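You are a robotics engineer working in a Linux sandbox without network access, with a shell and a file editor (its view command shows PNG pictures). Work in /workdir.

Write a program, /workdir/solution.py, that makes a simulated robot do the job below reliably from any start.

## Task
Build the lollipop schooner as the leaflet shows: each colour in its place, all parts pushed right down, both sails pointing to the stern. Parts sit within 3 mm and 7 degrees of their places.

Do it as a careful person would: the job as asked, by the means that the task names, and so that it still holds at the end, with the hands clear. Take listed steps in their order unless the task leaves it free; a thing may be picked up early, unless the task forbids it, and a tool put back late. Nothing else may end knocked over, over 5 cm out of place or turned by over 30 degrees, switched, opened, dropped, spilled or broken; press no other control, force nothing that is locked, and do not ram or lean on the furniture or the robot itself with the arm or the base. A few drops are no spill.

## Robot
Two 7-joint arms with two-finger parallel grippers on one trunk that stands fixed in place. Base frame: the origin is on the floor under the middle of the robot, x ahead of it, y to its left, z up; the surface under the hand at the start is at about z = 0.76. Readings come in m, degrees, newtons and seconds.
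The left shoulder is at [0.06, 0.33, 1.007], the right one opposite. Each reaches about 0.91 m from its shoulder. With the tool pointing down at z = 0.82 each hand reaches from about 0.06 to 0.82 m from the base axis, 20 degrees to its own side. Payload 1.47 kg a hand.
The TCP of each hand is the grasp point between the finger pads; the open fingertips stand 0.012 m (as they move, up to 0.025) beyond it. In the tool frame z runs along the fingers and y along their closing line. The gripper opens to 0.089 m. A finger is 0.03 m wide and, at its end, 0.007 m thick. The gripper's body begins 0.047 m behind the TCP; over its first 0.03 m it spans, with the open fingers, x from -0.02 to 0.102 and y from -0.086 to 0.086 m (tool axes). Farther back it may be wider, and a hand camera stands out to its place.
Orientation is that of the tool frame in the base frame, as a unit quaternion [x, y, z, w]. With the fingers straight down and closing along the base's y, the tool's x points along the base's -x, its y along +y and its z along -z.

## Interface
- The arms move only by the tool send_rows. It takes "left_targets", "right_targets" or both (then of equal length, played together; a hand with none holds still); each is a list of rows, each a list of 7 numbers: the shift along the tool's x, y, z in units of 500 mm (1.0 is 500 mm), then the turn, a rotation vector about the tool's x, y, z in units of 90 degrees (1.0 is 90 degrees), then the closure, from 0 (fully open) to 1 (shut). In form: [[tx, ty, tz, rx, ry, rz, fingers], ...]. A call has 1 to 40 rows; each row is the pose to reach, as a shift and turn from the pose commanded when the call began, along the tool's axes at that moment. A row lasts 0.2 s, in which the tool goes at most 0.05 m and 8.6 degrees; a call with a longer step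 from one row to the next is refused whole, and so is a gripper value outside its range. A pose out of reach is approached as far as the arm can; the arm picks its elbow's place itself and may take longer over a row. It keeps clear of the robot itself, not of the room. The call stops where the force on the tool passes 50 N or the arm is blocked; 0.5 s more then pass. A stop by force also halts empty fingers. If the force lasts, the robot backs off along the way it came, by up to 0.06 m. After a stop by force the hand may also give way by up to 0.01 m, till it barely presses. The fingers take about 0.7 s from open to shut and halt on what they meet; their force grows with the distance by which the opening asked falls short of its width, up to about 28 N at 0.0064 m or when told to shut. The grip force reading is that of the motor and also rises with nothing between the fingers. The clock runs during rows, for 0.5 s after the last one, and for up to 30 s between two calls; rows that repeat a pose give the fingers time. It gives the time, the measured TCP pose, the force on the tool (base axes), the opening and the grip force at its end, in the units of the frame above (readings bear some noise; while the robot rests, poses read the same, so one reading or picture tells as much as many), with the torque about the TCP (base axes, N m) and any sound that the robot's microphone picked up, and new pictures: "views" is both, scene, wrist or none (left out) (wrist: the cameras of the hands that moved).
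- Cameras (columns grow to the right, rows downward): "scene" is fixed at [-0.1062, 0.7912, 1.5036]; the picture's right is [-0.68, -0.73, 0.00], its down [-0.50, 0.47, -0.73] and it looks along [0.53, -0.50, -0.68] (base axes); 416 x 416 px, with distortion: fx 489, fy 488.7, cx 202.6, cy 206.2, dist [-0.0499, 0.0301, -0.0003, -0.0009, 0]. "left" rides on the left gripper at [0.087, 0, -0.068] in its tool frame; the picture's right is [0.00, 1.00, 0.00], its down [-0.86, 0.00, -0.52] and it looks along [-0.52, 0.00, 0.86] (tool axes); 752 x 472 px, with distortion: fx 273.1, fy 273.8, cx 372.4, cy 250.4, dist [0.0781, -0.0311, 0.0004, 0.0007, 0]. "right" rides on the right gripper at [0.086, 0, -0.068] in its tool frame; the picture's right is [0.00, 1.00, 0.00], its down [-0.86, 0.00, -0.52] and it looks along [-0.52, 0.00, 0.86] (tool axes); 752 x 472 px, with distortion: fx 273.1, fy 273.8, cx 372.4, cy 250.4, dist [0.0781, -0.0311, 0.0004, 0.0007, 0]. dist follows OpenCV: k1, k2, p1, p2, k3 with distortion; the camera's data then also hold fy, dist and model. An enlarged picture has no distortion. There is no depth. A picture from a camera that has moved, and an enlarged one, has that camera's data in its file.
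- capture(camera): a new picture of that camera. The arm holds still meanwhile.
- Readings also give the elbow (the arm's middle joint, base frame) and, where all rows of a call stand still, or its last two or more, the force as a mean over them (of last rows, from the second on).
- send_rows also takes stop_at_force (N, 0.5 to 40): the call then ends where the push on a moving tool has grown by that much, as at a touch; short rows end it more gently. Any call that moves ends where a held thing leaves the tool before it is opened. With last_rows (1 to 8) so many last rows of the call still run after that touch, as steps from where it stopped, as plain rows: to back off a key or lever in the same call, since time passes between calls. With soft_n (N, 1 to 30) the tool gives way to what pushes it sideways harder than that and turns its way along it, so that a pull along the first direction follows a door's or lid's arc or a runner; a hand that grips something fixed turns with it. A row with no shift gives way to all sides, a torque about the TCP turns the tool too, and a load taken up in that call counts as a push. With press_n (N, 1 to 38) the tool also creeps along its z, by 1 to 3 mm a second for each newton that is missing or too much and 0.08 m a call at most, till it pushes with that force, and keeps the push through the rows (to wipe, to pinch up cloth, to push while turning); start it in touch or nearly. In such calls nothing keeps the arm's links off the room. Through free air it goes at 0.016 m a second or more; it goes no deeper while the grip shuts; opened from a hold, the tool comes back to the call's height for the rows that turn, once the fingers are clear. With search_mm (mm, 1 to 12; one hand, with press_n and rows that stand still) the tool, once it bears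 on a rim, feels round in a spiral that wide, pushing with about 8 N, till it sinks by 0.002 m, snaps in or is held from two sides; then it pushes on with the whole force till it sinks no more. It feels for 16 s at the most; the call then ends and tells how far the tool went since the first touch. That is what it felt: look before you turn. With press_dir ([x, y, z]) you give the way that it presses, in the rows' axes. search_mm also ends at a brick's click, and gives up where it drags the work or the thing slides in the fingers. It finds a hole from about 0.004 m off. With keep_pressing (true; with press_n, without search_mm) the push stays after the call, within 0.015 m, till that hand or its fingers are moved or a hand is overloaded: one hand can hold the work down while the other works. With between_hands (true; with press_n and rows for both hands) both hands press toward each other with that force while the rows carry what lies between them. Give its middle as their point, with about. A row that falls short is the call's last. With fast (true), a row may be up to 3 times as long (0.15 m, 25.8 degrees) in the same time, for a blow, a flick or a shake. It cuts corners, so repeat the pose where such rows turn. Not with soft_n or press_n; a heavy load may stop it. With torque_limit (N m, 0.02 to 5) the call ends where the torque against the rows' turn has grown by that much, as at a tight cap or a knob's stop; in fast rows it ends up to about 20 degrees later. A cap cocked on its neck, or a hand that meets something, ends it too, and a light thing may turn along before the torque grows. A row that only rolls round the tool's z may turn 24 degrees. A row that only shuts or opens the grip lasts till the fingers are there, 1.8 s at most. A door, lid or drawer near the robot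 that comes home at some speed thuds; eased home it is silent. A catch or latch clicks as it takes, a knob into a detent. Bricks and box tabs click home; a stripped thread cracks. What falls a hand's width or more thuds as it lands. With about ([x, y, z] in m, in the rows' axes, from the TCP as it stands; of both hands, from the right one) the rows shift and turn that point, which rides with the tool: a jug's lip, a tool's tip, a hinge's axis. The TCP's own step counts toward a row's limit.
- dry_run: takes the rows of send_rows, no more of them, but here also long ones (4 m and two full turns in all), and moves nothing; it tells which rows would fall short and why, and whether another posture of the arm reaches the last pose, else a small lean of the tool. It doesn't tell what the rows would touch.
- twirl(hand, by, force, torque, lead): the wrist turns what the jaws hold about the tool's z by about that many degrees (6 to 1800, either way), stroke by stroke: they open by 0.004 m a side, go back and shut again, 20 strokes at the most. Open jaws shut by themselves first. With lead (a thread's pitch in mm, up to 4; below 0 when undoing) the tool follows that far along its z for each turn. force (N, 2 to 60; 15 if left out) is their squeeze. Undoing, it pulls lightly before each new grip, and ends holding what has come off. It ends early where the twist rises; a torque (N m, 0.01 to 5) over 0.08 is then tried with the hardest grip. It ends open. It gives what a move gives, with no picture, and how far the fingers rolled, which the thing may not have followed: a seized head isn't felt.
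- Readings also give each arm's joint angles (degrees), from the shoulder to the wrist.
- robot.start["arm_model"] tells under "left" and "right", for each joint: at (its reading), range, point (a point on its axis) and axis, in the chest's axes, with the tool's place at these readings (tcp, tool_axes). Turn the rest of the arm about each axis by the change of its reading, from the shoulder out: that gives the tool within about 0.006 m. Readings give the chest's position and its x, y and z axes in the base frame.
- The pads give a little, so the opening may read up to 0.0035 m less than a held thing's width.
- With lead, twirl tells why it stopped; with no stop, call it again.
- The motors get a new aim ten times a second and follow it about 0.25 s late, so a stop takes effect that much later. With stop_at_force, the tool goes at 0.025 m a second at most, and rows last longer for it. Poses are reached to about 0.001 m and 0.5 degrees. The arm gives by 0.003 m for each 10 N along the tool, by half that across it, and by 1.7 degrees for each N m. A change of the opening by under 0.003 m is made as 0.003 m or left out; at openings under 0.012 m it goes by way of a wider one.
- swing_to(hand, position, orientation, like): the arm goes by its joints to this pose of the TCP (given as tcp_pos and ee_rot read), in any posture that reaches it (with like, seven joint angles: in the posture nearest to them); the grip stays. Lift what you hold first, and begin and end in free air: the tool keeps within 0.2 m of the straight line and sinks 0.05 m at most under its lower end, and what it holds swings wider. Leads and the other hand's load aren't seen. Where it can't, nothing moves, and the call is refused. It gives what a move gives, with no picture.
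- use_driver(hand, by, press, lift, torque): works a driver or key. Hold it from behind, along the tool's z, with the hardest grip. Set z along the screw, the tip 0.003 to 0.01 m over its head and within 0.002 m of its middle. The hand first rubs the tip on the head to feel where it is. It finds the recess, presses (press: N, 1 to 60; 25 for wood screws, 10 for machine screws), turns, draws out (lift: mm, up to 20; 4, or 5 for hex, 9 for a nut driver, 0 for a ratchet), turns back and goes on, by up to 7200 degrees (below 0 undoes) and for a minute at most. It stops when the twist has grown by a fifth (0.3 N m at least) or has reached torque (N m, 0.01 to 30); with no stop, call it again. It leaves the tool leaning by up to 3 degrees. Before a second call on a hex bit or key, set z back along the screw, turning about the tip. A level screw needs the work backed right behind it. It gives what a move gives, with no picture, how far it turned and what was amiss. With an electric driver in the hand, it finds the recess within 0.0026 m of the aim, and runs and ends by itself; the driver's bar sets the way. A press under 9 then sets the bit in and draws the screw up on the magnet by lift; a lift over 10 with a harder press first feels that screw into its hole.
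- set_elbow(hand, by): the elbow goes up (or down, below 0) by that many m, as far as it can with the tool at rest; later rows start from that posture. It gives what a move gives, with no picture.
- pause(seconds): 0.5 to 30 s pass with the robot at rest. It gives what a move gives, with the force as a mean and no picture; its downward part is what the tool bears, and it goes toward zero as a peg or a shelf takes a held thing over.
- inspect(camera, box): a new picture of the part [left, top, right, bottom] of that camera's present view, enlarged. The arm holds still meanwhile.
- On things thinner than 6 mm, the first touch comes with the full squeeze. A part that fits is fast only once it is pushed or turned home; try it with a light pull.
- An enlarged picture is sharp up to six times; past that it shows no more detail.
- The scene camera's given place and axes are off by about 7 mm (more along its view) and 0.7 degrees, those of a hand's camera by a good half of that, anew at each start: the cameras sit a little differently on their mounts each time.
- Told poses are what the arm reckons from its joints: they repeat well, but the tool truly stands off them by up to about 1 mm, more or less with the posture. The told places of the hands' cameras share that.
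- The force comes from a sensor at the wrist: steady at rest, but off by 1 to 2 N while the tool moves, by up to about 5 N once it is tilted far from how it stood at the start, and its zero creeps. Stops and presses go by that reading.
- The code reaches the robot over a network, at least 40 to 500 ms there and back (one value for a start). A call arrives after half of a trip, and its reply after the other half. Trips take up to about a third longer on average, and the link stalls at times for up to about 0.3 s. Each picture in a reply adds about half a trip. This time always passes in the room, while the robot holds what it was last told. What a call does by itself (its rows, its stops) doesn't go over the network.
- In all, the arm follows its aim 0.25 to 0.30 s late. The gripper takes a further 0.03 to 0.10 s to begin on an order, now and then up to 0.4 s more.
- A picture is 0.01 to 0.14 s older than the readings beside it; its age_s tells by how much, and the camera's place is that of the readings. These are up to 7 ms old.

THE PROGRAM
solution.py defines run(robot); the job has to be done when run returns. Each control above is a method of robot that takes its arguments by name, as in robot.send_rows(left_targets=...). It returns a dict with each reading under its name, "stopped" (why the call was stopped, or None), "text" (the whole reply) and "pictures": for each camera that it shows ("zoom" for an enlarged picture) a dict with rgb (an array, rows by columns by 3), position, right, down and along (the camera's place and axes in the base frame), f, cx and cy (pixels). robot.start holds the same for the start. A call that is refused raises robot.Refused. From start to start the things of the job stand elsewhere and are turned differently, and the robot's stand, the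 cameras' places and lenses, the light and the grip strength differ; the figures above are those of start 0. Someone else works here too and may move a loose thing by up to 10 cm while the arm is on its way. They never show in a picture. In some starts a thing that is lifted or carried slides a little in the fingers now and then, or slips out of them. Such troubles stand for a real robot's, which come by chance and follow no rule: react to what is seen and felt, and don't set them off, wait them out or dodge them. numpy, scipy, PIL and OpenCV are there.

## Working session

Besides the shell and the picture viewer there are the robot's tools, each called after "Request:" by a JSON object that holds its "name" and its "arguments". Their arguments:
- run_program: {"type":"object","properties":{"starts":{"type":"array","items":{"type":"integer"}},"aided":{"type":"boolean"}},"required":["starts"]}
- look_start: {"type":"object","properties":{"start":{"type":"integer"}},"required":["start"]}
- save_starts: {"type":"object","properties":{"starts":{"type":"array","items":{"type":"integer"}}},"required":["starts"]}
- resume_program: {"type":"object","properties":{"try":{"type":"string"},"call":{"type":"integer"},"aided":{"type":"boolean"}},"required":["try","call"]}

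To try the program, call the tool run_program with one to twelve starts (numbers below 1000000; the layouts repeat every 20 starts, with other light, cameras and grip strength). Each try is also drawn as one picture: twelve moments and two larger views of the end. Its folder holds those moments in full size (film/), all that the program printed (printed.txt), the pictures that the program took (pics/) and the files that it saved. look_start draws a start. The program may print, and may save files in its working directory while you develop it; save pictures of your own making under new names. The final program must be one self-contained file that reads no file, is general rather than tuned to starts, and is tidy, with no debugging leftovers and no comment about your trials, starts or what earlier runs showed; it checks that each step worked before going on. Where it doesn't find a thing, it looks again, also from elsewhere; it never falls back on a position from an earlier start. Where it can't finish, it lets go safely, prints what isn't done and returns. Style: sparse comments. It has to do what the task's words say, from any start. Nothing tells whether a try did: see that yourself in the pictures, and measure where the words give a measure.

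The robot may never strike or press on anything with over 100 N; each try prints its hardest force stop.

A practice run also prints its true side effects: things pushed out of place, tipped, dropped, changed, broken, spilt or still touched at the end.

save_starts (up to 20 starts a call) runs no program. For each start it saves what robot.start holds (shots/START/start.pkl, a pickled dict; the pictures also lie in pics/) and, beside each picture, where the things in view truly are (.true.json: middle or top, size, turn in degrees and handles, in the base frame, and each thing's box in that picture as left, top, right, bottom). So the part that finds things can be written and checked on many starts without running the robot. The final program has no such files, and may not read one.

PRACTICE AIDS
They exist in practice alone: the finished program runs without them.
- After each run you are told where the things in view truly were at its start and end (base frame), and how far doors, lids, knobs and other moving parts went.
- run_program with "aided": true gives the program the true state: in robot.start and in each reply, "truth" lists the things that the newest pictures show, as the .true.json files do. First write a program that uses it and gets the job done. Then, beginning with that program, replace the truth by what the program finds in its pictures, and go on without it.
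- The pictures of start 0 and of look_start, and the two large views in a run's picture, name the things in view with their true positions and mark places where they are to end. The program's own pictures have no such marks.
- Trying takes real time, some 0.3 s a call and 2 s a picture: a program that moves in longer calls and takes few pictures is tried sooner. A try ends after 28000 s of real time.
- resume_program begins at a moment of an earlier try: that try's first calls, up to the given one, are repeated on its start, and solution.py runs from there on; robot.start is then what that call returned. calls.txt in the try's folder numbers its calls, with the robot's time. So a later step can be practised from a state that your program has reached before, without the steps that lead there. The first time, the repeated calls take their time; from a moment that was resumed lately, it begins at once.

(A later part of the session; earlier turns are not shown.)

```bash
cd /workdir && cat src/i_plan.py src/b_kin.py src/e_room.py
```

```text
# ---------------------------------------------------------------- choosing how to hold a part

# Closing direction; width, middle and reach of the faces gripped, and spacing of the pinches (mm); a cost.
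PATCHES = {
    'rudder': [(Y, 14, (-6, 0, 8), 19, 3, 0), (Y, 6, (-29, 0, -24), 14, 3, 0.6),
               (X, 38, (-6, 0, 8), 8, 2, 0.3), (X, 24, (-29, 0, -30), 8, 2, 0)],
    'cabin': [(Y, 42, (0, 0, 24), 27, 4, 0), (X, 54, (0, 0, 24), 21, 4, 0.3)],
    'lifebuoy': [(level(a), 40, (0, 0, 0), 5, 3, 0) for a in range(0, 90, 15)] + [(Z, 12, (15, 0, 0), 6, 4, 1.5)],
    'mast': [(Y, 10, (0, 0, 97), 52, 6, 0), (Y, 16, (0, 0, 22), 22, 5, 0)],
    'lollipop': [(level(90, rise), 26, (0, 0, 0), 3, 3, rise / 40 - 1.5) for rise in (0, 25, 50)],
    'sail': [(Y, 3.4, (-40, 0, 42), 42, 6, 0), (Y, 18, (0, 0, 25), 25, 5, 0.3), (Z, 50, (0, 0, 25), 9, 3, 1.5)],
    'pennant': [(level(a), 14, (0, 0, 10), 10, 3, abs(a - 90) / 100) for a in (60, 90, 120)]
    + [(Y, 2, (-23, 0, 10), 16, 3, 0.8), (Z, 21, (0, 0, 10.5), 7, 3, 1)]}
GAPE, CAGE, STANDOFF = 10 * MM, 9.5 * MM, 0.055

Pinches = collections.namedtuple('Pinches', 'tools widths costs families')
Choice = collections.namedtuple('Choice', 'cost arm width tool poses')


def symmetries(kind):
    """The turns that leave the part looking the same."""
    count = 24 if SHAPES[kind].round else {'cabin': 2, 'lifebuoy': 4}.get(kind, 1)
    turns = [turn(Z, 360 * k / count) for k in range(count)]
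    return np.array(turns + [T @ turn(X, 180) for T in turns if kind == 'lifebuoy'])


def nearest_like(kind, goal, T):
    """The pose that is as good as `goal` and turned least from T."""
    if SHAPES[kind].round:
        return frame(goal[:3, 3], goal[:3, 2], T[:3, 1])
    return min(goal @ symmetries(kind), key=lambda G: gap(G, T)[1])


@functools.cache
def pinches_of(kind):
    """Tool poses, in the part's frame, at which the pads get a good hold on it."""
    def plane(half, spacing):
        count = int(half / spacing)
        return spacing * MM * np.mgrid[-count:count + 1, 0:1, -count:count + 1].reshape(3, -1).T

    shape, rows = SHAPES[kind], []
    surface = np.vstack([shape.skin[:, :3], shape.cloud])
    margin = (5 if shape.round else 1.5) * MM
    for number, (closing, width, middle, reach, spacing, cost) in enumerate(PATCHES[kind.split()[-1]]):
        base, width = frame(np.array(middle) * MM, X if closing[2] else -Z, closing), width * MM
        patch, spots = plane(reach, max(1, spacing - 3)), plane(1.2 * reach + 15, spacing) + MM * Z
        patch = patch[np.max([shape.distance(apply(base, patch + s * Y * width / 2), 0.01) for s in (-1, 1)], 0) < 0.35 * MM]
        proud = apply(inv(base), surface)
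        proud = proud[np.abs(np.abs(proud[:, 1]) - width / 2 - 0.0117) < 0.011] * [1, 0, 1]
        proud = proud[thin_out(proud, 1.5 * MM)]
        for degrees in range(0, 181 if shape.round and not closing[2] else 360, 15):
            R = turn(Y, degrees)
            inner, outer = (points @ R[:3, :3] - spots[:, None] for points in (patch, proud))
            clash = ((np.abs(outer[..., 0]) < 0.0155 + margin) & (outer[..., 2] < margin)).any(1)
            covered = (np.abs(inner[..., 0]) < 0.0138) & (np.abs(inner[..., 2] + 0.0195) < 0.018) & ~clash[:, None]
            for k in np.flatnonzero(covered.any(1)):
                points = inner[k, covered[k]]
                size, (x, _, z), contact = norm(points.std(0)) / MM, points.mean(0), apply(base, patch[covered[k]].mean(0))
                if size > 2.1 and z > -0.022 and (abs(x) < 0.005 or (abs(x) < 0.011 and z > -0.009)):
                    price = cost + 7 / size ** 2 + 15 * abs(x) - 1.5 * MM / z + 8 * norm(contact[:2])
                    rows += [(base @ R @ pose(spots[k] - tip_reach(width) * Z) @ turn(Z, flip), width, price,
                              (number, degrees, flip, contact[2] // 0.025)) for flip in (0, 180)]
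    tools, widths, costs, families = map(np.array, zip(*rows))
    return Pinches(tools, widths, costs, np.unique(families, axis=0, return_inverse=True)[1].ravel())


def pinch_of(arm):
    return Pinches(inv(arm.grip)[None], np.array([arm.pinch]), np.zeros(1), np.zeros(1, int))


def fingertips(width):
    return np.array(box((-0.0155, 0.0155), (-width / 2 - 0.007, width / 2 + 0.007), (tip_reach(width),)))


class Site:
    """A pose at which a hand is to take or leave a part, and what each pinch would cost there.

    The part comes or goes over a vertical stretch `lift`. It may be let go up to `slack` too high.
    """

    def __init__(self, arms, part, T, pinches, lift, slack=None, margin=2 * MM):
        self.arms, self.room, self.pinches, self.lift, self.margin = arms, arms[0].room, pinches, lift, margin
        self.gape = 5 * margin
        self.things = [t for t in self.room.things if t is not part]
        self.part, self.leaving = Thing(part.kind, T), slack is not None
        self.poses = poses = T @ symmetries(part.kind) @ pinches.tools[:, None]
        tilt = angle(poses[..., :3, 2], -Z)
        cost = np.where(tilt < 100, (tilt / 65) ** 2, np.inf)
        relief = Relief(self.room, self.things, T[:3, 3], 0.26)
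        for width in np.unique(pinches.widths):
            k = np.isfinite(cost) & (pinches.widths == width)[:, None]
            tips = np.vstack([fingertips(width), fingertips(width + self.gape)])
            short = np.maximum(0, 0.9 * margin - relief.height_over(apply(poses[k], tips)).min(1))
            cost[k] += np.where(short > (slack or 1.5 * MM), np.inf, 60 * short)
            poses[k] = moved(poses[k], short[:, None] * Z)
        k = np.isfinite(cost)
        keys = np.round(poses[k][:, :3, :3] * 20 + 0.123).reshape(-1, 9) @ 41.0 ** np.arange(9)
        self.rough, self.attitude = cost, np.full(cost.shape, -1)
        _, firsts, self.attitude[k] = np.unique(keys, return_index=True, return_inverse=True)
        self.strain = np.array([[0.4 * arm.chain.postures(P, 10)[1].min(initial=np.inf) for P in poses[k][firsts]] + [np.inf]
                                for arm in arms])
        self.tried = np.zeros(self.strain.shape, bool)
        self.extra = np.full(cost.shape, np.nan)
        self.doubt = np.zeros((pinches.families.max() + 1, cost.shape[1]))

    def costs(self):
        return self.rough + self.strain[:, self.attitude] + np.where(np.isnan(self.extra), self.doubt[self.pinches.families], self.extra)

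    def crowding(self, poses, width):
        """What it costs that the hand comes near other things, shut and lifting or open and backing off."""
        shut, wide = hand_shape(round(width, 4)), hand_shape(round(width + self.gape, 4))
        stages = [(wide, -share * STANDOFF * poses[:, :3, 2], 1 + 3 * share) for share in (0, 0.35, 0.7, 1)]
        stages += [(shut, share * self.lift * Z, 1 + share) for share in (0, 0.3, 0.6, 1)]
        room, things = np.full(len(poses), 0.008), self.things + [self.arms[0].realm, self.arms[0].other.realm]
        for shape, shifts, need in stages:
            k = room >= self.margin
            P = moved(poses, shifts)[k]
            room[k] = np.minimum(room[k], self.room.clearance(shape, P, things, 0.008 * need) / need + 0.5 * MM)
        k = room >= self.margin
        room[k] *= clearance(wide, poses[k], [self.part], 0.002) > 0.0005
        return np.where(room >= self.margin, 0.003 / np.maximum(room, self.margin) - 0.375, np.inf)

    def check(self, a, i, j):
        """The true costs of arms a with pinches i in their symmetric forms j."""
        new, attitudes = np.isnan(self.extra[i, j]), self.attitude[i, j]
        for width in np.unique(self.pinches.widths[i[new]]):
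            k = new & (self.pinches.widths[i] == width)
            self.extra[i[k], j[k]] = extra = self.crowding(self.poses[i[k], j[k]], width)
            np.add.at(self.doubt, (self.pinches.families[i[k]], j[k]), np.where(np.isinf(extra), 0.1, 0.15))
        for k in np.flatnonzero(np.isfinite(self.extra[i, j])):
            key = a[k], attitudes[k]
            if not self.tried[key]:
                self.tried[key] = True
                self.strain[key] = 0.4 * self.approach(self.arms[a[k]], self.poses[i[k], j[k]])[1]
        return self.rough[i, j] + self.strain[a, attitudes] + self.extra[i, j]

    def approach(self, arm, T, near=None):
        """A posture from which the arm can do its straight moves round the tool pose T, and its cost."""
        stops = [backed(T, STANDOFF), T, shifted(T, self.lift * Z)]
        first, *others = stops[::-1] if self.leaving else stops
        return arm.posture(first, self.things + [arm.foot, arm.other.realm], others, near)

    def widest(self, arm):
        """How much the hand can open where it stands."""
        gapes = [g for g in (GAPE, 0.7 * GAPE) if clearance(arm.hand(width=arm.pinch + g).shape, arm.T[None], self.things)[0] > MM]
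        return max(gapes, default=self.gape)

    def handy(self, arm):
        """For the one pinch that the arm has: the best posture to begin from."""
        j = np.flatnonzero(np.isfinite(self.costs()[0, 0]))
        costs = self.check(0 * j, 0 * j, j)
        options = [(cost, *self.approach(arm, self.poses[0, k], arm.q)) for cost, k in zip(costs, j) if np.isfinite(cost)]
        return min(options, key=lambda o: o[0] + 0.3 * o[2], default=(0, None))[1]


def choose(pinches, sites, wanted=25, rounds=30):
    """Ways to serve all the sites with one pinch, cheapest first."""
    arms, found = sites[0].arms, []
    spent = np.zeros((len(arms), len(pinches.costs)))
    for turn_ in range(rounds):
        costs = [site.costs() for site in sites]
        total = spent + pinches.costs + sum(c.min(2) for c in costs) - RNG.gumbel(0, 0.2, spent.shape)
        order = np.argsort(total, axis=None)[:40 + 6 * turn_]
        a, i = np.unravel_index(order[np.isfinite(total.flat[order])], total.shape)
        if not len(i) or (len(found) >= wanted and turn_ > 2):
            break
        variants = [c[a, i].argmin(1) for c in costs]
        total = pinches.costs[i] + sum(site.check(a, i, j) for site, j in zip(sites, variants))
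        for k in np.flatnonzero(np.isfinite(total)):
            spent[a[k], pinches.families == pinches.families[i[k]]] += 0.3
            spent[a[k], i[k]] = np.inf
            found.append(Choice(total[k], arms[a[k]], pinches.widths[i[k]], pinches.tools[i[k]],
                                [site.poses[i[k], j[k]] for site, j in zip(sites, variants)]))
    return sorted(found, key=lambda choice: choice.cost)


def varied(choices):
    """The choices in order of cost, but with like ones put off."""
    counts, ranked = collections.Counter(), []
    for c in choices:
        key = (c.arm.side, c.width, *np.round(c.tool[:3, 2] * 2), *np.round(apply(c.tool, 0.024 * Z) / 0.008))
        ranked.append((c.cost + 1.5 * counts[key], c))
        counts[key] += 1
    return [c for _, c in sorted(ranked, key=lambda o: o[0])]


def reachable(choice, sites):
    return all(site.approach(choice.arm, T)[0] is not None for site, T in zip(sites, choice.poses))


def handover_room(tools, width, held, held_width):
    """How near the taking hand, at each of the tool poses, comes to the giving one."""
    wide, giver = hand_shape(round(width + GAPE, 4)), Thing('hand', held, hand_shape(round(held_width, 4)))
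    opened = [Thing('hand', backed(held, d), hand_shape(round(held_width + GAPE, 4))) for d in (0, 0.02)]
    room = clearance(wide, tools, [giver], 0.008)
    for shape, shift, things in ((hand_shape(round(width, 4)), 0, opened), (wide, 0.02, [giver]), (wide, STANDOFF, [giver])):
        k = room > 0
        room[k] = np.minimum(room[k], clearance(shape, moved(tools[k], -shift * tools[k, :3, 2]), things, 0.008))
    return room


class Handover(Site):
    """The other hand as a site: it holds the part with tool pose `held`. Poses are in the part's frame."""

    def __init__(self, target, giver, held, held_width):
        self.arms, self.pinches, self.held, self.held_width = target.arms, target.pinches, held, held_width
        self.poses = symmetries(target.part.kind) @ self.pinches.tools[:, None]
        apart = angle(self.poses[..., :3, 2], held[:3, 2])
        self.rough = np.where(apart > 55, (apart / 100 - 1) ** 2, np.inf)
        self.strain = np.array([[np.inf if arm is giver else 0] for arm in self.arms])
        self.attitude, self.tried = np.zeros(apart.shape, int), np.ones(self.strain.shape, bool)
        self.extra, self.doubt = np.full(apart.shape, np.nan), np.zeros(target.doubt.shape)

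    def crowding(self, poses, width):
        room = handover_room(poses, width, self.held, self.held_width)
        return np.where(room > 2.8 * MM, 0.006 / np.maximum(room, MM) - 0.75, np.inf)


def handovers(target, giver, part, held, held_width):
    """Yields choices for the other hand that serve the target, with the postures in which the hands meet."""
    if 'lollipop' in part.kind:  # It breaks between two hands.
        return
    for choice in choose(target.pinches, [target, Handover(target, giver, held, held_width)], 8, 14)[:8]:
        if postures := reachable(choice, [target]) and meeting(giver, part, held, choice.poses[1]):
            yield choice, postures


def meeting(giver, part, held, tool):
    """Postures in which one arm holds the part out and the other stands ready to take it."""
    taker, room = giver.other, giver.room
    things = [t for t in room.things if t is not part] + [giver.foot, taker.foot]
    a, b = held[:3, 2], tool[:3, 2]
    middle = frame((held[:3, 3] + tool[:3, 3]) / 2, a + b - 0.05 * (held[:3, 0] + tool[:3, 0]), a - b)
    across = unit(taker.chain.shoulder - giver.chain.shoulder)
    options = []
    for _ in range(150):
        spot = np.array([max(room.front + RNG.uniform(0.09, 0.2), 0.36), RNG.uniform(-0.2, 0.3), room.table + RNG.uniform(0.12, 0.33)])
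        T = frame(spot, -Z, across) @ twist(np.r_[0, 0, 0, RNG.normal(0, [0.3, 0.4, 0.5])]) @ inv(middle)
        cost = sum(arm.chain.postures(T @ G, 10)[1].min(initial=np.inf) for arm, G in ((giver, held), (taker, tool)))
        options.append((cost + 8 * spot[2], T))
    for cost, T in sorted((o for o in options if np.isfinite(o[0])), key=lambda o: o[0])[:25]:
        stops = [[T @ G, backed(T @ G, STANDOFF)] for G in (held, tool)]
        if min(room.clearance(hand_shape(0.04), np.concatenate(stops), things, 0.03).min(),
               room.clearance(part.shape, T[None], things, 0.03)[0]) < 0.025:
            continue
        give = giver.posture(stops[0][0], things + [taker.realm], stops[0][1:], giver.q)[0]
        if give is not None:
            take = taker.posture(stops[1][1], things + giver.body(give)[:-1], stops[1][:1], taker.q)[0]
            if take is not None and arms_apart(giver, give, stops[0], take, stops[1]):
                return give, take
    return None


def arms_apart(giver, give, giving, take, taking):
    """Whether each arm keeps off the other's hand while the taker closes in and the giver backs off."""
    giver_at, giver_back = giver.chain.track(np.array(giving), [give] * 2)[0]
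    taker_at, taker_back = giver.other.chain.track(np.array(taking), [take] * 2)[0]
    return all(min(giver.link_clearance([a], giver.other.body(b))[0], giver.other.link_clearance([b], giver.body(a))[0]) > MARGIN / 3
               for a, b in ((giver_at, taker_back), (giver_at, taker_at), (giver_back, taker_at)))


def free_space(room, part, poses):
    """For each pose of the lying part, in what share of the ways it could slide without meeting anything."""
    others = [t for t in room.things if t is not part]
    free, total = np.ones((8, len(poses)), bool), 0
    for distance in (4, 9, 15, 23):
        slid = np.array([moved(poses, MM * (distance * level(a) + 3 * Z)) for a in range(0, 360, 45)])[free]
        on_table = apply(slid, [part.shape.middle])[:, 0, 0] > room.front
        free[free] = (room.clearance(part.shape, slid, others, MM) > 0) & on_table
        total = total + free.mean(0) / 4
    return total


def resting_places(room, part, downs):
    """Poses in which the part touches a free, flat spot with one of its directions `downs` down, the best first."""
    model, centre = Model(part.kind), np.array([room.front + 0.2, part.middle[1] / 2 + 0.05, 0])
    poses = np.array([pose(centre + RNG.uniform(-1, 1, 3) * [0.15, 0.45, 0]) @ turn(Z, RNG.uniform(0, 360))
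                      @ aligning(down, -Z) @ pose(-model.centre) for down in RNG.choice(downs, 1500)])
    relief, points = Relief(room, room.things, centre, 0.6), apply(poses, model.rim)
    poses = moved(poses, -relief.height_over(points).min(1)[:, None] * Z)
    ground = -relief.height_over(round_about(points, 0.008).reshape(len(poses), -1, 3) * [1, 1, 0])
    flat = (np.ptp(ground, axis=1) < MM) & (ground[:, 0] < room.table + 0.012) & (points[..., 0].min(1) > room.front + 0.04)
    poses = poses[flat & (room.depth(points).max(1) < -0.04)][:120]
    merit = free_space(room, part, poses)
    poses, merit = poses[merit > 0.7], merit[merit > 0.7]
    return poses[np.argsort(norm(poses[:, :2, 3] - part.middle[:2], axis=1) - 4 * merit - 0.5 * poses[:, 2, 2])]


def tools_behind(part, way):
    """Poses of the shut fingers just behind the part, for a push along `way`, and their costs."""
    hand, centre, heights = hand_shape(0), apply(part.T, Model(part.kind).centre), apply(part.T, part.shape.corners)[:, 2]
    tools, costs = [], []
    for rise, aside, lean, yaw in itertools.product(np.arange(1, min(np.ptp(heights) / MM - 2, 24), 1.5), (0, 6, -6), (0, 20), range(0, 360, 90)):
        tip = frame(np.r_[centre[:2], heights.min() + (rise + lean / 8) * MM], -Z, way) @ turn(X, lean)
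        tools.append(tip @ pose([aside * MM, 0, -tip_reach(0)]) @ turn(Z, yaw))
        costs.append(rise / 12 + abs(aside) / 10 + lean / 60 + (yaw % 180) / 200)
    k = clearance(hand, np.array(tools), [part], MM) <= 0
    tools, back = np.array(tools)[k], np.zeros((k.sum(), 1))
    for step in (part.shape.radius + 0.03) / 2 ** np.arange(1, 8):
        back += step * (clearance(hand, moved(tools, -(back + step) * way), [part], 3 * MM) < 2 * MM)[:, None]
    return moved(tools, -(back + step) * way), np.array(costs)[k]


def tools_astride(part, way):
    """Poses of the fingers on both sides of a lollipop's stick, which they drag without a squeeze, and their costs."""
    axis, tools, costs = part.T[:3, 2], [], []
    for along, depth, roll, pitch, yaw in itertools.product(range(33, 70, 7), (-1, 0.5, 2, 3.5, 5), (0, 10, -10), (0, 10, -10), (0, 180)):
        tip = frame(apply(part.T, -along * MM * Z), -Z, np.cross(Z, axis)) @ turn(X, roll) @ turn(Y, pitch)
        tools.append(tip @ pose((depth * MM - tip_reach(CAGE)) * Z) @ turn(Z, yaw))
        costs.append(along / 100 - depth / 8 + abs(roll) / 40 + abs(pitch) / 40)
    k = (clearance(hand_shape(CAGE), np.array(tools), [part]) > 1.5 * MM) & (-0.4 < way @ axis < 0.75) & (abs(axis[2]) < 0.7)
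    return np.array(tools)[k], np.array(costs)[k]


def ways_to_push(arms, part):
    """Yields an arm, its posture, its opening, a pose of its fingers at the part and a shift that takes it into the open."""
    room, others = arms[0].room, [t for t in arms[0].room.things if t is not part]
    shifts = np.array([d * level(a) for d in (0.012, 0.02, 0.032, 0.048, 0.068) for a in range(0, 360, 15)])
    here = np.tile(part.T, (len(shifts), 1, 1))
    clear = np.all([room.clearance(part.shape, moved(here, s * shifts + 3 * MM * Z), others, MM) > 0 for s in np.arange(1, 6) / 5], 0)
    clear &= shifts[:, 0] > min(room.front + 0.015 - part.middle[0], -0.1 * MM)
    merit = free_space(room, part, moved(here, shifts)) - 3 * norm(shifts, axis=1) + RNG.normal(0, 0.03, len(shifts))
    kinds = [(CAGE, tools_astride, 0.15)] * ('lollipop' in part.kind) + [(0, tools_behind, 0)]
    options = [(m + bonus, shift, width, find) for m, shift in zip(merit[clear], shifts[clear]) for width, find, bonus in kinds]
    for _, shift, width, find in sorted(options, key=lambda o: -o[0]):
        tools, costs = find(part, unit(shift))
        shift = shift + 3 * MM * unit(shift)
        stages = [*np.linspace(0, shift, 4), 0.025 * Z, 0.05 * Z, shift + 0.025 * Z, shift + 0.05 * Z]
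        gaps = np.min([room.clearance(hand_shape(width), moved(tools, d), others, 4 * MM) for d in stages], 0)
        k = gaps > 1.2 * MM
        for T in tools[k][np.argsort((costs - gaps / (3 * MM))[k])][:20]:
            things, through = others + [arm.foot for arm in arms], [T, shifted(T, shift)]
            ways = [(*arm.posture(shifted(T, 0.05 * Z), things + [arm.other.realm], through, arm.q), arm) for arm in arms]
            q, _, arm = min(ways, key=lambda o: o[1])
            if q is not None:
                yield arm, q, width, T, shift


# ---------------------------------------------------------------- arm kinematics

def spins(axis, a):
    """Rotation matrices about the y (1) or z (2) axis."""
    R = np.zeros(a.shape + (3, 3))
    i, j = (axis + 1) % 3, (axis + 2) % 3
    R[..., axis, axis] = 1
    R[..., i, i] = R[..., j, j] = np.cos(a)
    R[..., j, i] = np.sin(a)
    R[..., i, j] = -R[..., j, i]
    return R


def wrap(a):
    return (a + np.pi) % (2 * np.pi) - np.pi


class Chain:
    """A seven-joint arm whose axes alternate between z and y when all joints are at zero."""

    def __init__(self, model, chest):
        self.at = np.radians(model['at'])
        self.lo, self.hi = np.radians(model['range']).T
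        self.points = apply(chest, model['point'])
        self.axes = unit(np.array(model['axis']) @ chest[:3, :3].T)
        self.tool = chest @ pose(model['tcp'], Rotation.from_matrix(np.array(model['tool_axes']).T).as_matrix())
        self.skews = [np.cross(np.eye(3), a) for a in self.axes]
        T, points, axes = (a[0] for a in self.forward(np.zeros(7)))
        self.signs = np.sign(axes.sum(1))
        self.shoulder, self.rest = points[1], T[:3, :3]
        self.upper, self.lower, self.hand = points[3] - points[1], points[5] - points[3], T[:3, 3] - points[5]

    def forward(self, q):
        """Tool poses, joint points and joint axes for postures q (n, 7)."""
        q = np.atleast_2d(q) - self.at
        R, t = np.broadcast_to(np.eye(3), (len(q), 3, 3)), np.zeros((len(q), 3))
        points, axes = np.empty((len(q), 7, 3)), np.empty((len(q), 7, 3))
        for i, K in enumerate(self.skews):
            points[:, i], axes[:, i] = R @ self.points[i] + t, R @ self.axes[i]
            R = R @ (np.eye(3) + np.sin(q[:, i, None, None]) * K + (1 - np.cos(q[:, i, None, None])) * (K @ K))
            t = points[:, i] - R @ self.points[i]
        T = np.zeros((len(q), 4, 4))
        T[:, :3, :3], T[:, :3, 3], T[:, 3, 3] = R @ self.tool[:3, :3], R @ self.tool[:3, 3] + t, 1
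        return T, points, axes

    def track(self, targets, q, steps=12):
        """Postures near q that reach the targets, and whether they do."""
        q = np.array(q, float)
        for k in range(steps + 1):
            T, points, axes = self.forward(q)
            D = targets[:, :3, :3] @ T[:, :3, :3].transpose(0, 2, 1)
            e = np.hstack([targets[:, :3, 3] - T[:, :3, 3], 0.3 * Rotation.from_matrix(D).as_rotvec()])
            size = norm(e, axis=1)
            if k == steps or size.max() < 1e-4:
                return q, size < 1e-3
            J = np.concatenate([np.cross(axes, T[:, None, :3, 3] - points), 0.3 * axes], 2)
            e *= np.minimum(1, 0.15 / np.maximum(size, 1e-9))[:, None]
            A = J.transpose(0, 2, 1) @ J + 2e-4 * np.eye(6)
            q = np.clip(q + (J @ np.linalg.solve(A, e[..., None]))[..., 0], self.lo, self.hi)

    def postures(self, T, step=5):
        """The postures that reach T, sampled over the last joint, with their strain, easiest first."""
        q7 = np.radians(np.arange(-170, 170.1, step))
        R6 = T[:3, :3] @ self.rest.T @ spins(2, -q7)
        w = T[:3, 3] - R6 @ self.hand - self.shoulder
        a, b = norm(self.upper), norm(self.lower)
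        bend = ((w * w).sum(1) - a * a - b * b) / (2 * a * b)
        ok = np.abs(bend) < 1
        q7, R6, w, bend = q7[ok], R6[ok], w[ok], np.arccos(bend[ok])
        q4 = bend + np.arctan2(self.upper[0], self.upper[2]) - np.arctan2(self.lower[0], self.lower[2])
        R4, n = spins(1, q4), unit(w)
        v = self.upper + R4 @ self.lower
        base = spins(2, np.arctan2(n[:, 1], n[:, 0])) @ spins(1, np.arccos(n[:, 2]) - np.arctan2(v[:, 0], v[:, 2]))
        a5, a6 = (base @ R4)[:, :, 2], R6[:, :, 1]
        C = (a5 * n).sum(1) * (a6 * n).sum(1)
        A, B = (a5 * a6).sum(1) - C, (np.cross(n, a5) * a6).sum(1)
        c = -C / np.maximum(np.hypot(A, B), 1e-9)
        k = np.tile(np.flatnonzero(np.abs(c) < 1), 2)
        if not len(k):
            return np.zeros((0, 7)), np.zeros(0)
        swivel = wrap(np.arctan2(B, A)[k] + np.repeat([1, -1], len(k) // 2) * np.arccos(c[k]))
        R3 = Rotation.from_rotvec(n[k] * swivel[:, None]).as_matrix() @ base[k]
        W = (R3 @ R4[k]).transpose(0, 2, 1) @ R6[k]
        q = np.column_stack([np.arctan2(R3[:, 1, 2], R3[:, 0, 2]), np.arccos(np.clip(R3[:, 2, 2], -1, 1)),
                             np.arctan2(R3[:, 2, 1], -R3[:, 2, 0]), q4[k], np.arctan2(-W[:, 0, 1], W[:, 1, 1]),
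                             np.arctan2(-W[:, 2, 0], W[:, 2, 2]), q7[k]])
        other = np.column_stack([wrap(q[:, 0] + np.pi), -q[:, 1], wrap(q[:, 2] + np.pi), q[:, 3:]])
        q, swivel = np.vstack([q, other]) * self.signs, np.tile(swivel, 2)
        strain = self.strain(q) + (swivel / 0.9) ** 2
        order = np.argsort(strain)
        order = order[strain[order] < 8]
        return q[order], strain[order]

    def strain(self, q):
        room = np.degrees(np.minimum(q - self.lo, self.hi - q))
        room[:, [3, 5]] = np.minimum(room[:, [3, 5]], np.degrees(q[:, [3, 5]]) - [28, 5])
        cost = (np.maximum(0, 1 - room / 35) ** 2).sum(1) * 3 + 0.15 * (q[:, 2] ** 2 + 0.3 * q[:, 4] ** 2)
        return np.where(room.min(1) < 8, np.inf, cost)


# ---------------------------------------------------------------- the room

CELL, CORNER, GRID = 0.004, np.array([0.1, -0.75]), np.array([225, 450])


class Room:
    """The table, the things of the job and the clutter around them."""

    def __init__(self):
        self.table, self.front = 0.76, 0.0
        self.things = []
        self.inside = np.full(GRID, 0.15)

    def depth(self, points):
        """How far inside the clutter's outline the points lie."""
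        cell = np.clip(((points[..., :2] - CORNER) / CELL).astype(int), 0, GRID - 1)
        return self.inside[cell[..., 0], cell[..., 1]]

    def ground(self, points):
        """Distance from the table and from the clutter, which is taken to rise steeply from where it begins."""
        inside, height = self.depth(points), points[..., 2] - self.table
        top = 0.28 + 4 * np.maximum(inside - 0.15, 0)
        return np.minimum(height, np.maximum((height - 0.02 - 2.5 * inside) / 2.7, height - top))

    def clearance(self, shape, poses, things, limit=0.02):
        best = np.clip(self.ground(apply(poses, shape.corners)).min(1), 0, limit)
        k = np.flatnonzero(best > 0)
        best[k] = np.minimum(best[k], clearance(shape, poses[k], things, limit))
        return best

    def find(self, kind):
        return [t for t in self.things if t.kind == kind]


class Relief:
    """The height of the hull and the boards round a place, with their holes and without their pins."""

    def __init__(self, room, things, centre, radius):
        self.corner, self.count = centre[:2] - radius, int(radius / MM)
        eye, z = np.r_[centre[:2], 8.0], np.full((self.count,) * 2, room.table)
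        rays = unit(np.dstack([self.corner + 2 * MM * (np.indices(z.shape).transpose(1, 2, 0) + 0.5), z]) - eye).reshape(-1, 3)
        far, colour = (room.table - eye[2]) / rays[:, 2], np.zeros(len(rays), int)
        for thing in (t for t in things if t.kind in SEATS):
            thing.cast(eye, rays, far, colour)
        top = cv2.morphologyEx((eye[2] + far * rays[:, 2]).reshape(z.shape), cv2.MORPH_OPEN, np.ones((7, 7)))
        holes = cv2.dilate((colour == DARK).reshape(z.shape).astype(np.uint8), np.ones((3, 3)))
        self.top = np.maximum(cv2.erode(top, np.ones((2, 2))) - 0.025 * holes, room.table)

    def height_over(self, points):
        cell = np.clip(((points[..., :2] - self.corner) / (2 * MM)).astype(int), 0, self.count - 1)
        return points[..., 2] - self.top[cell[..., 0], cell[..., 1]]
```

```bash
cd /workdir && sed -n 1,330p src/j_job.py
```

```text
# ---------------------------------------------------------------- the job

# Where a part goes in the hull's frame, over what stretch it is guided, and how far it may drop at the end (mm).
Place = collections.namedtuple('Place', 'name kind at travel slack mast', defaults=(0, None))
MAIN_MAST, FOREMAST = Place('main mast', 'mast', (0, 0, 0), 23), Place('foremast', 'mast', (102, 0, 0), 23)
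STEPS = [
    [Place('rudder', 'rudder', (-110, 0, 0), 19, 4), Place('cabin', 'cabin', (-57.5, 0, 0), 9, 2)],
    [Place('lifebuoy', 'lifebuoy', (-57.5, 0, 32), 9)],
    [MAIN_MAST, FOREMAST],
    [Place('aft port lollipop', 'red lollipop', (22, 33, 41), 24),
     Place('fore port lollipop', 'teal lollipop', (70, 33, 41), 24),
     Place('aft starboard lollipop', 'teal lollipop', (22, -33, 41), 24),
     Place('fore starboard lollipop', 'red lollipop', (70, -33, 41), 24)],
    [Place('mainsail', 'white sail', (0, 0, 45.5), 120, 0, MAIN_MAST), Place('foresail', 'red sail', (102, 0, 45.5), 120, 0, FOREMAST)],
    [Place('main pennant', 'blue pennant', (0, 0, 150), 15, 0, MAIN_MAST),
     Place('fore pennant', 'yellow pennant', (102, 0, 150), 15, 0, FOREMAST)]]
PLACES = [place for step in STEPS for place in step]
NARROW, LIFT, MARGINS = 0.014, 0.055, (2 * MM, 1.1 * MM)
LEVEL = spread([3, 3, 0.7], [0.1, 0.1, 1.5])


def hover_height(place):
    return (max(place.travel, 28 if place.kind == 'rudder' else 0) + 18) * MM


def whereabouts(thing, margin=0.012):
    return round_about(apply(thing.T, thing.shape.corners[::7]), margin)


def plain(thing):
    """Whether the last fit found the thing's edges; those of the white sail vanish before white paper."""
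    return thing.support > (0.38 if thing.kind == 'white sail' else 0.5) and thing.lines > 15


class Astray(Trouble):
    pass


class Scene:
    """Keeps track of where the things are."""

    def __init__(self, robot):
        self.room = Room()
        self.arms = left, right = [Arm(robot, side, self.room) for side in ('left', 'right')]
        left.other, right.other = right, left
        self.hull, self.boards, self.mounted, self.missing = None, [], {}, []
        self.tries = collections.Counter()

    def loose(self):
        taken = [self.hull, *self.boards, *self.mounted.values(), *(arm.load for arm in self.arms)]
        return [t for t in self.room.things if t not in taken]

    def lose(self, part):
        self.room.things.remove(part)
        self.mounted = {place: t for place, t in self.mounted.items() if t is not part}
        self.missing.append(part)
        for arm in self.arms:
            if arm.load is part:
                arm.hold(None)

    def refit(self, priors, views, ranges, **options):
        """Fits the things; one that is not found stays as it was, and what is mounted moves with the hull."""
        before = {thing: thing.T for thing in [self.hull, *priors]}
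        if self.hull in priors:
            self.hull.T = pose([*self.hull.T[:2, 3], self.room.table + DECK * MM]) @ turn(Z, heading(self.hull.T[:, 0]))
        fit(priors, views, self.room.things, ranges, **options)
        for thing in priors:
            if not plain(thing):
                thing.T = before[thing]
        for thing in self.mounted.values():
            if thing not in priors:
                thing.T = self.hull.T @ inv(before[self.hull]) @ thing.T

    def overview(self, aside=0):
        for arm, y in zip(self.arms, (0.42, -0.08)):
            T = frame([0.39 + aside / 2, y + aside, self.room.table + 0.4], -Z, Y)
            q = arm.posture(T, self.room.things, near=arm.q)[0]
            if q is not None:
                arm.travel(q)
        return [arm.picture() for arm in self.arms]

    def outline_of(self, kind, views, height, taken):
        T, score = match_outline(views, kind, self.room.table + height * MM, self.room.front, taken)
        if score < 0.35:
            raise Trouble(f'the {kind} is not to be seen')
        return T

    def views_of(self, centre, radius, bearing=0):
        """Pictures of a place from all sides."""
        points = centre + radius * np.array(box((-0.7, 0, 0.7), (-0.7, 0, 0.7), (0,)))
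        arms = sorted((arm for arm in self.arms if not arm.load), key=lambda arm: norm(arm.chain.shoulder - centre))
        distances, views = np.array([1, 1.17, 1.4]) * (0.13 + radius), []
        for arm in arms:
            if not arm.other.load:
                arm.make_room([frame(centre + [0, dy, 0.2], -Z, Y) for dy in (-0.12, 0.12)])
            arm.open(NARROW)
            for way in (level(bearing + a, rise) for a, rise in ((72, 52), (0, 66), (288, 52), (180, 55))):
                if arm.look_at(points, distances, lambda w: (angle(w, way) / 20) ** 2, [t for t in self.room.things if t.kind in SHAPES]):
                    views.append(arm.picture(round_about(centre, radius) if radius < 0.1 else None))
            if len(views) > 2:
                break
        return views

    def survey(self, aside):
        room = self.room
        room.things = []
        for arm in self.arms:
            arm.open(NARROW)
            arm.line(shifted(arm.T, Z * (room.table + 0.38 - arm.T[2, 3])), step=0.045)
        views = self.overview(aside)
        room.front, self.boards = front_edge(views, room.table), []
        for _ in range(2):
            T = self.outline_of('lollipop board', views, 9, self.boards)
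            self.boards.append(Thing('lollipop board', T @ turn(Z, 180 * (T[0, 0] < 0))))
        self.boards = [Thing(kind, t.T) for kind, t in zip(('lollipop board', 'rigging board'), sorted(self.boards, key=lambda t: t.T[1, 3]))]
        room.front = max(room.front, min(apply(t.T, t.shape.corners)[:, 0].min() for t in self.boards) - 0.04)
        self.hull = Thing('hull', self.outline_of('hull', views, DECK, self.boards))
        room.things = fixtures = [self.hull] + self.boards
        fit({t: spread([8, 8, 0.2], [0.05, 0.05, 2]) for t in fixtures}, views, [], (16, 10, 6, 4))
        for arm in self.arms:
            balance_colours(arm, views, fixtures)
        map_clutter(room, views)
        room.things = fixtures + [Thing('unknown', t.T, Shape([Piece(box((-130, 130), (-145, 145), (0, top)), ANY)], 30))
                                  for t, top in zip(self.boards, (100, 195))]
        close = [self.views_of(t.T[:3, 3] + 0.03 * Z, 0.165) for t in self.boards]
        views += close[0] + close[1]
        deck = apply(self.hull.T, MM * np.array(box((-124, 25, 174), (-50, 50), (1,))))
        for arm, bearing in zip(self.arms, (120, 240)):
            if arm.look_at(deck, (0.27, 0.33, 0.4), lambda w: (angle(w, level(bearing, 55)) / 25) ** 2, fixtures):
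                views.append(arm.picture(deck))
        room.things = list(fixtures)
        fit({t: spread([5, 5, 0.2], [0.05, 0.05, 1]) for t in fixtures}, views, [], (14, 9, 5, 3, 2, 1.5),
            {arm: spread(5, 0.4) for arm in self.arms})
        for arm in self.arms:
            balance_colours(arm, views, fixtures)
        map_clutter(room, views)
        self.missing = [Thing(place.kind, self.boards[place.kind.split()[-1] in ('mast', 'sail', 'pennant')].T) for place in PLACES]
        for board, pictures in zip(self.boards, close):
            self.search(pictures, board.T[:3, 3], 0.25, [t for t in self.missing if t.T is board.T])

    def search(self, views, centre, radius, wanted):
        found = Search(self.room, views, centre, radius, self.room.things).find([t.kind for t in wanted], wanted)
        for thing in found:
            self.missing.remove(min((t for t in self.missing if t.kind == thing.kind), key=lambda t: norm(t.middle - thing.middle)))
            self.room.things.append(thing)
        if found:
            fit({t: spread(2, 6) for t in found}, views, self.room.things, (3, 2, 1.5))
        for pennant in (t for t in found if 'pennant' in t.kind):
            if turn_over(pennant, views + self.end_views(pennant), self.room.things):
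                fit({pennant: spread(2, 6)}, views, self.room.things, (3, 2, 1.5))

    def end_views(self, pennant):
        """Pictures of the ends of a pennant that lies on its side."""
        views, hiders = [], [t for t in self.room.things if t is not pennant]
        for z, outward in PENNANT_ENDS if abs(pennant.T[2, 2]) < 0.6 else []:
            points, axis = apply(pennant.T, MM * np.array(rod(5.5, z, z, sides=6))), outward * pennant.T[:3, 2]
            for arm in sorted(self.arms, key=lambda arm: norm(arm.chain.shoulder - pennant.middle)):
                if not arm.load and arm.look_at(points, (0.16, 0.22, 0.3), lambda way: 16 * (1 - way @ axis) ** 2, hiders):
                    views.append(arm.picture(whereabouts(pennant, 0.03)))
                    break
        return views

    def look_over(self, centre, radius, bearing=0):
        """Brings the knowledge of a place up to date and looks there for what is missing."""
        views = self.views_of(centre, radius, bearing)
        if len(views) < 2:
            return
        for fixture in [self.hull] + self.boards:
            if fixture.distance(centre[None], 0.3)[0] < radius:
                self.refit({fixture: LEVEL}, views, (8, 4, 2), steady=True)
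                if fixture.support < 0.4 and fixture.lines > 100:
                    return self.find_again(fixture)
        for thing in self.loose():
            if norm((thing.middle - centre)[:2]) < radius + 0.03:
                fit({thing: spread(1.5, 4)}, views, self.room.things, (3, 2, 1.5), steady=True)
                if thing.support < 0.55 and thing.lines > 40:
                    self.lose(thing)
        self.search(views, centre, radius + 0.03, list(self.missing))

    def find_again(self, fixture):
        """Finds the hull or a board after it has been moved."""
        views, before = self.overview(RNG.uniform(-0.05, 0.05)), fixture.T
        others = [t for t in [self.hull] + self.boards if t is not fixture]
        T = self.outline_of(fixture.kind, views, (before[2, 3] - self.room.table) / MM, others)
        fixture.T = min(T, T @ turn(Z, 180 * (fixture is not self.hull)), key=lambda T: gap(T, before)[1])
        fit({fixture: spread([8, 8, 0.2], [0.05, 0.05, 2])}, views, others, (16, 10, 6, 4, 2))
        riders = self.mounted.values() if fixture is self.hull else [
            t for t in self.loose() if fixture.shape.distance(apply(inv(before), t.middle[None]) * [1, 1, 0], 1)[0] == 0]
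        for thing in riders:
            thing.T = fixture.T @ inv(before) @ thing.T

    def locate(self, part):
        """Looks for a missing part where it was last known to be, and then all along the table."""
        last = np.r_[max(part.middle[0], self.room.front + 0.06), part.middle[1], self.room.table + 0.025]
        sweep = [np.array([self.room.front + 0.17, y, last[2]]) for y in np.arange(-0.45, 0.8, 0.24)]
        places = [(last, 0.125, 0), (last, 0.17, 40)] + [(p, 0.18, 20) for p in sorted(sweep, key=lambda p: norm(p - last))]
        for place in places:
            if part in self.missing:
                self.look_over(*place)
        if part in self.missing:
            raise Trouble(f'the {part.kind} is nowhere to be seen')

    def goal(self, place):
        """Where the part belongs, going by the mast as it stands if it sits on one."""
        if place.mast in self.mounted:
            mast = self.mounted[place.mast].T
            return frame(apply(mast, place.at[2] * MM * Z), mast[:3, 2], self.hull.T[:3, 1])
        return self.hull.T @ pose(np.array(place.at) * MM)

    def error(self, place, part):
        """How far the part is above and beside its place, and by how many degrees it is turned and leans."""
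        goal = self.goal(place)
        like, foot = nearest_like(part.kind, goal, part.T), -41 * MM * Z * ('lollipop' in part.kind)
        offset, D = (apply(part.T, foot) - apply(goal, foot)) @ goal[:3, :3], inv(like) @ part.T
        return offset[2], norm(offset[:2]), abs(np.degrees(rotvec(D[:3, :3])[2])), angle(D[:3, 2], Z)

    def sits(self, place, part, leeway=1.0):
        return np.less(self.error(place, part), leeway * np.array([2.6 * MM, 3 * MM, 3.5, 7])).all()

    def guided(self, place, part):
        """Whether the part is on its pin or in its hole, however far."""
        high, aside, _, lean = self.error(place, part)
        return high < (place.travel - 2) * MM and aside < 6 * MM and lean < 12

    def covered(self, place):
        return any(p.at[:2] == place.at[:2] and p.at[2] > place.at[2] for p in self.mounted)

    def base_priors(self, place):
        mast = self.mounted.get(place.mast)
        if mast:
            return {mast: spread([1.2, 1.2, 0.7], 2, lever=mast.T[:3, 3] - 0.012 * Z - mast.middle)}
        return {self.hull: LEVEL}

    def watch(self, arm, points, subjects, later=(), unlike=None):
        """Pictures of the points from two sides: by the other arm and, if they show there, by the arm as it stands."""
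        def penalty(way):
            slant = 8 * (way[2] - 0.52) ** 2
            return slant + (4 * (way @ first) ** 2 if unlike is None else 2 * (way @ first) ** 2 + 5 * (way @ unlike) ** 4)

        hiders, window = [t for t in self.room.things if t not in subjects], round_about(points, 0.022)
        eye = arm.camera().eye
        first = unit(eye - points.mean(0))
        blind = not arm.camera().sees(points, hiders).any() or any(t.distance(eye[None], 1)[0] < 0.04 for t in hiders)
        views = [] if blind else [arm.picture(window)]
        arm.other.open(NARROW)
        for _ in range(1 + blind):
            if arm.other.look_at(points, (0.17, 0.22, 0.3), penalty, hiders, arm.bodies([arm.T, *later])):
                views.append(arm.other.picture(window))
                first, unlike = 0 * Z, unit(views[-1].eye - points.mean(0))
        return views or [arm.picture(window)]


class Builder(Scene):
    def grip_prior(self, arm, slip=1):
        return spread([2.5 * slip, 0.7, 2.5 * slip], [2.5, 5 * slip, 2.5], arm.T, apply(arm.T, 0.014 * Z) - arm.load.middle)

    def see_load(self, arm, views, priors=None):
        """Finds the held part in the views, also if it has slid in the fingers."""
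        part = arm.load
        self.refit({part: self.grip_prior(arm), **(priors or {})}, views, (7, 4, 2.5, 1.5))
        if part.support < 0.6:
            held, pivot = arm.T @ arm.grip, apply(arm.T, 0.014 * Z)
            slides = RNG.normal(size=(3000, 6)) * [0.009, 0.001, 0.009, 0.06, 0.45, 0.06] * RNG.random((3000, 1)) ** 0.5
            poses = np.array([about(pivot, pose(R=arm.T[:3, :3]) @ twist(s) @ pose(R=arm.T[:3, :3].T)) @ held for s in slides])
            others = [t for t in self.room.things if t is not part]
            slid = Search(self.room, views, pivot, part.shape.radius + 0.04, others, aloft=True).best(part.kind, poses)
            if slid.support > part.support + 0.05:
                part.T = slid.T
                self.refit({part: self.grip_prior(arm), **(priors or {})}, views, (3, 2, 1.5))
        return plain(part)

    def place_site(self, place, part, arms, pinches, margin=2 * MM):
        return Site(arms, part, self.goal(place), pinches, hover_height(place), place.slack * MM, margin)

    def pick_site(self, part, margin):
        guides = [p for p in PLACES if p.kind == part.kind and self.guided(p, part)]
        return Site(self.arms, part, part.T, pinches_of(part.kind), max([LIFT, *map(hover_height, guides)]), None, margin)

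    def plan(self, part, place, margin):
        """A cost, a site and a choice for taking the part so that the same hand can mount it, or else pass it on."""
        pinches = pinches_of(part.kind)
        source, target = self.pick_site(part, margin), self.place_site(place, part, self.arms, pinches)
        direct = next((c for c in choose(pinches, [source, target])[:40] if reachable(c, [source, target])), None)
        options = [(direct.cost, source, direct)] if direct else []
        if not direct or direct.cost > 5.5:
            for giver in varied(choose(pinches, [source], 300))[:16]:
                if len(options) < 5 and reachable(giver, [source]):
                    for taker, _ in handovers(target, giver.arm, part, inv(part.T) @ giver.poses[0], giver.width):
                        options.append((giver.cost + taker.cost + 3, source, giver))
                        break
        return min(options, key=lambda o: o[0], default=None)

    def close_on(self, arm, part, T, width):
        """Goes in along the fingers and grips."""
        before = arm.width
        stopped = arm.line(backed(T, STANDOFF - 0.01), T, step=0.005, stop_at_force=4)
        if stopped and gap(arm.T, T)[0] < 3 * MM:
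            arm.line(backed(arm.T, 1.5 * MM))
        if not stopped or gap(arm.T, T)[0] < 5 * MM:
            if arm.shut(width):
                arm.hold(part)
                arm.pinch = width
                return True
            arm.open(max(before, arm.width + 4 * MM))
        arm.line(backed(T, STANDOFF), step=0.01)
        return False

    def look_again(self, arm, part):
        """Checks from close by that the part still lies as it did; gives the small correction."""
        before, views = part.T, [arm.picture(whereabouts(part, 0.02))]
        fit({part: spread([1.2, 1.2, 0.6], 2.5)}, views, self.room.things, (4, 2.5, 1.5))
        if part.lines > 15 and (not plain(part) or norm(part.middle - apply(before, part.shape.middle)) > 4 * MM):
            self.lose(part)
            raise Trouble(f'the {part.kind} is not where it was')
        if turn_over(part, views, self.room.things):
            raise Trouble(f'the {part.kind} is the other way up')
        return part.T @ inv(before)

    def grip(self, part, site, choice):
        arm, T = choice.arm, choice.poses[0]
        arm.dismiss_other()
        arm.open(choice.width + site.gape)
        arm.travel(site.approach(arm, T, arm.q)[0])
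        arm.make_room([T, shifted(T, site.lift * Z)])
        seen = self.look_again(arm, part) @ T
        if not self.close_on(arm, part, shifted(seen, Z * max(0, T[2, 3] - seen[2, 3] - 0.5 * MM)), choice.width):
            self.lose(part)
            raise Trouble(f'no hold on the {part.kind}')
```

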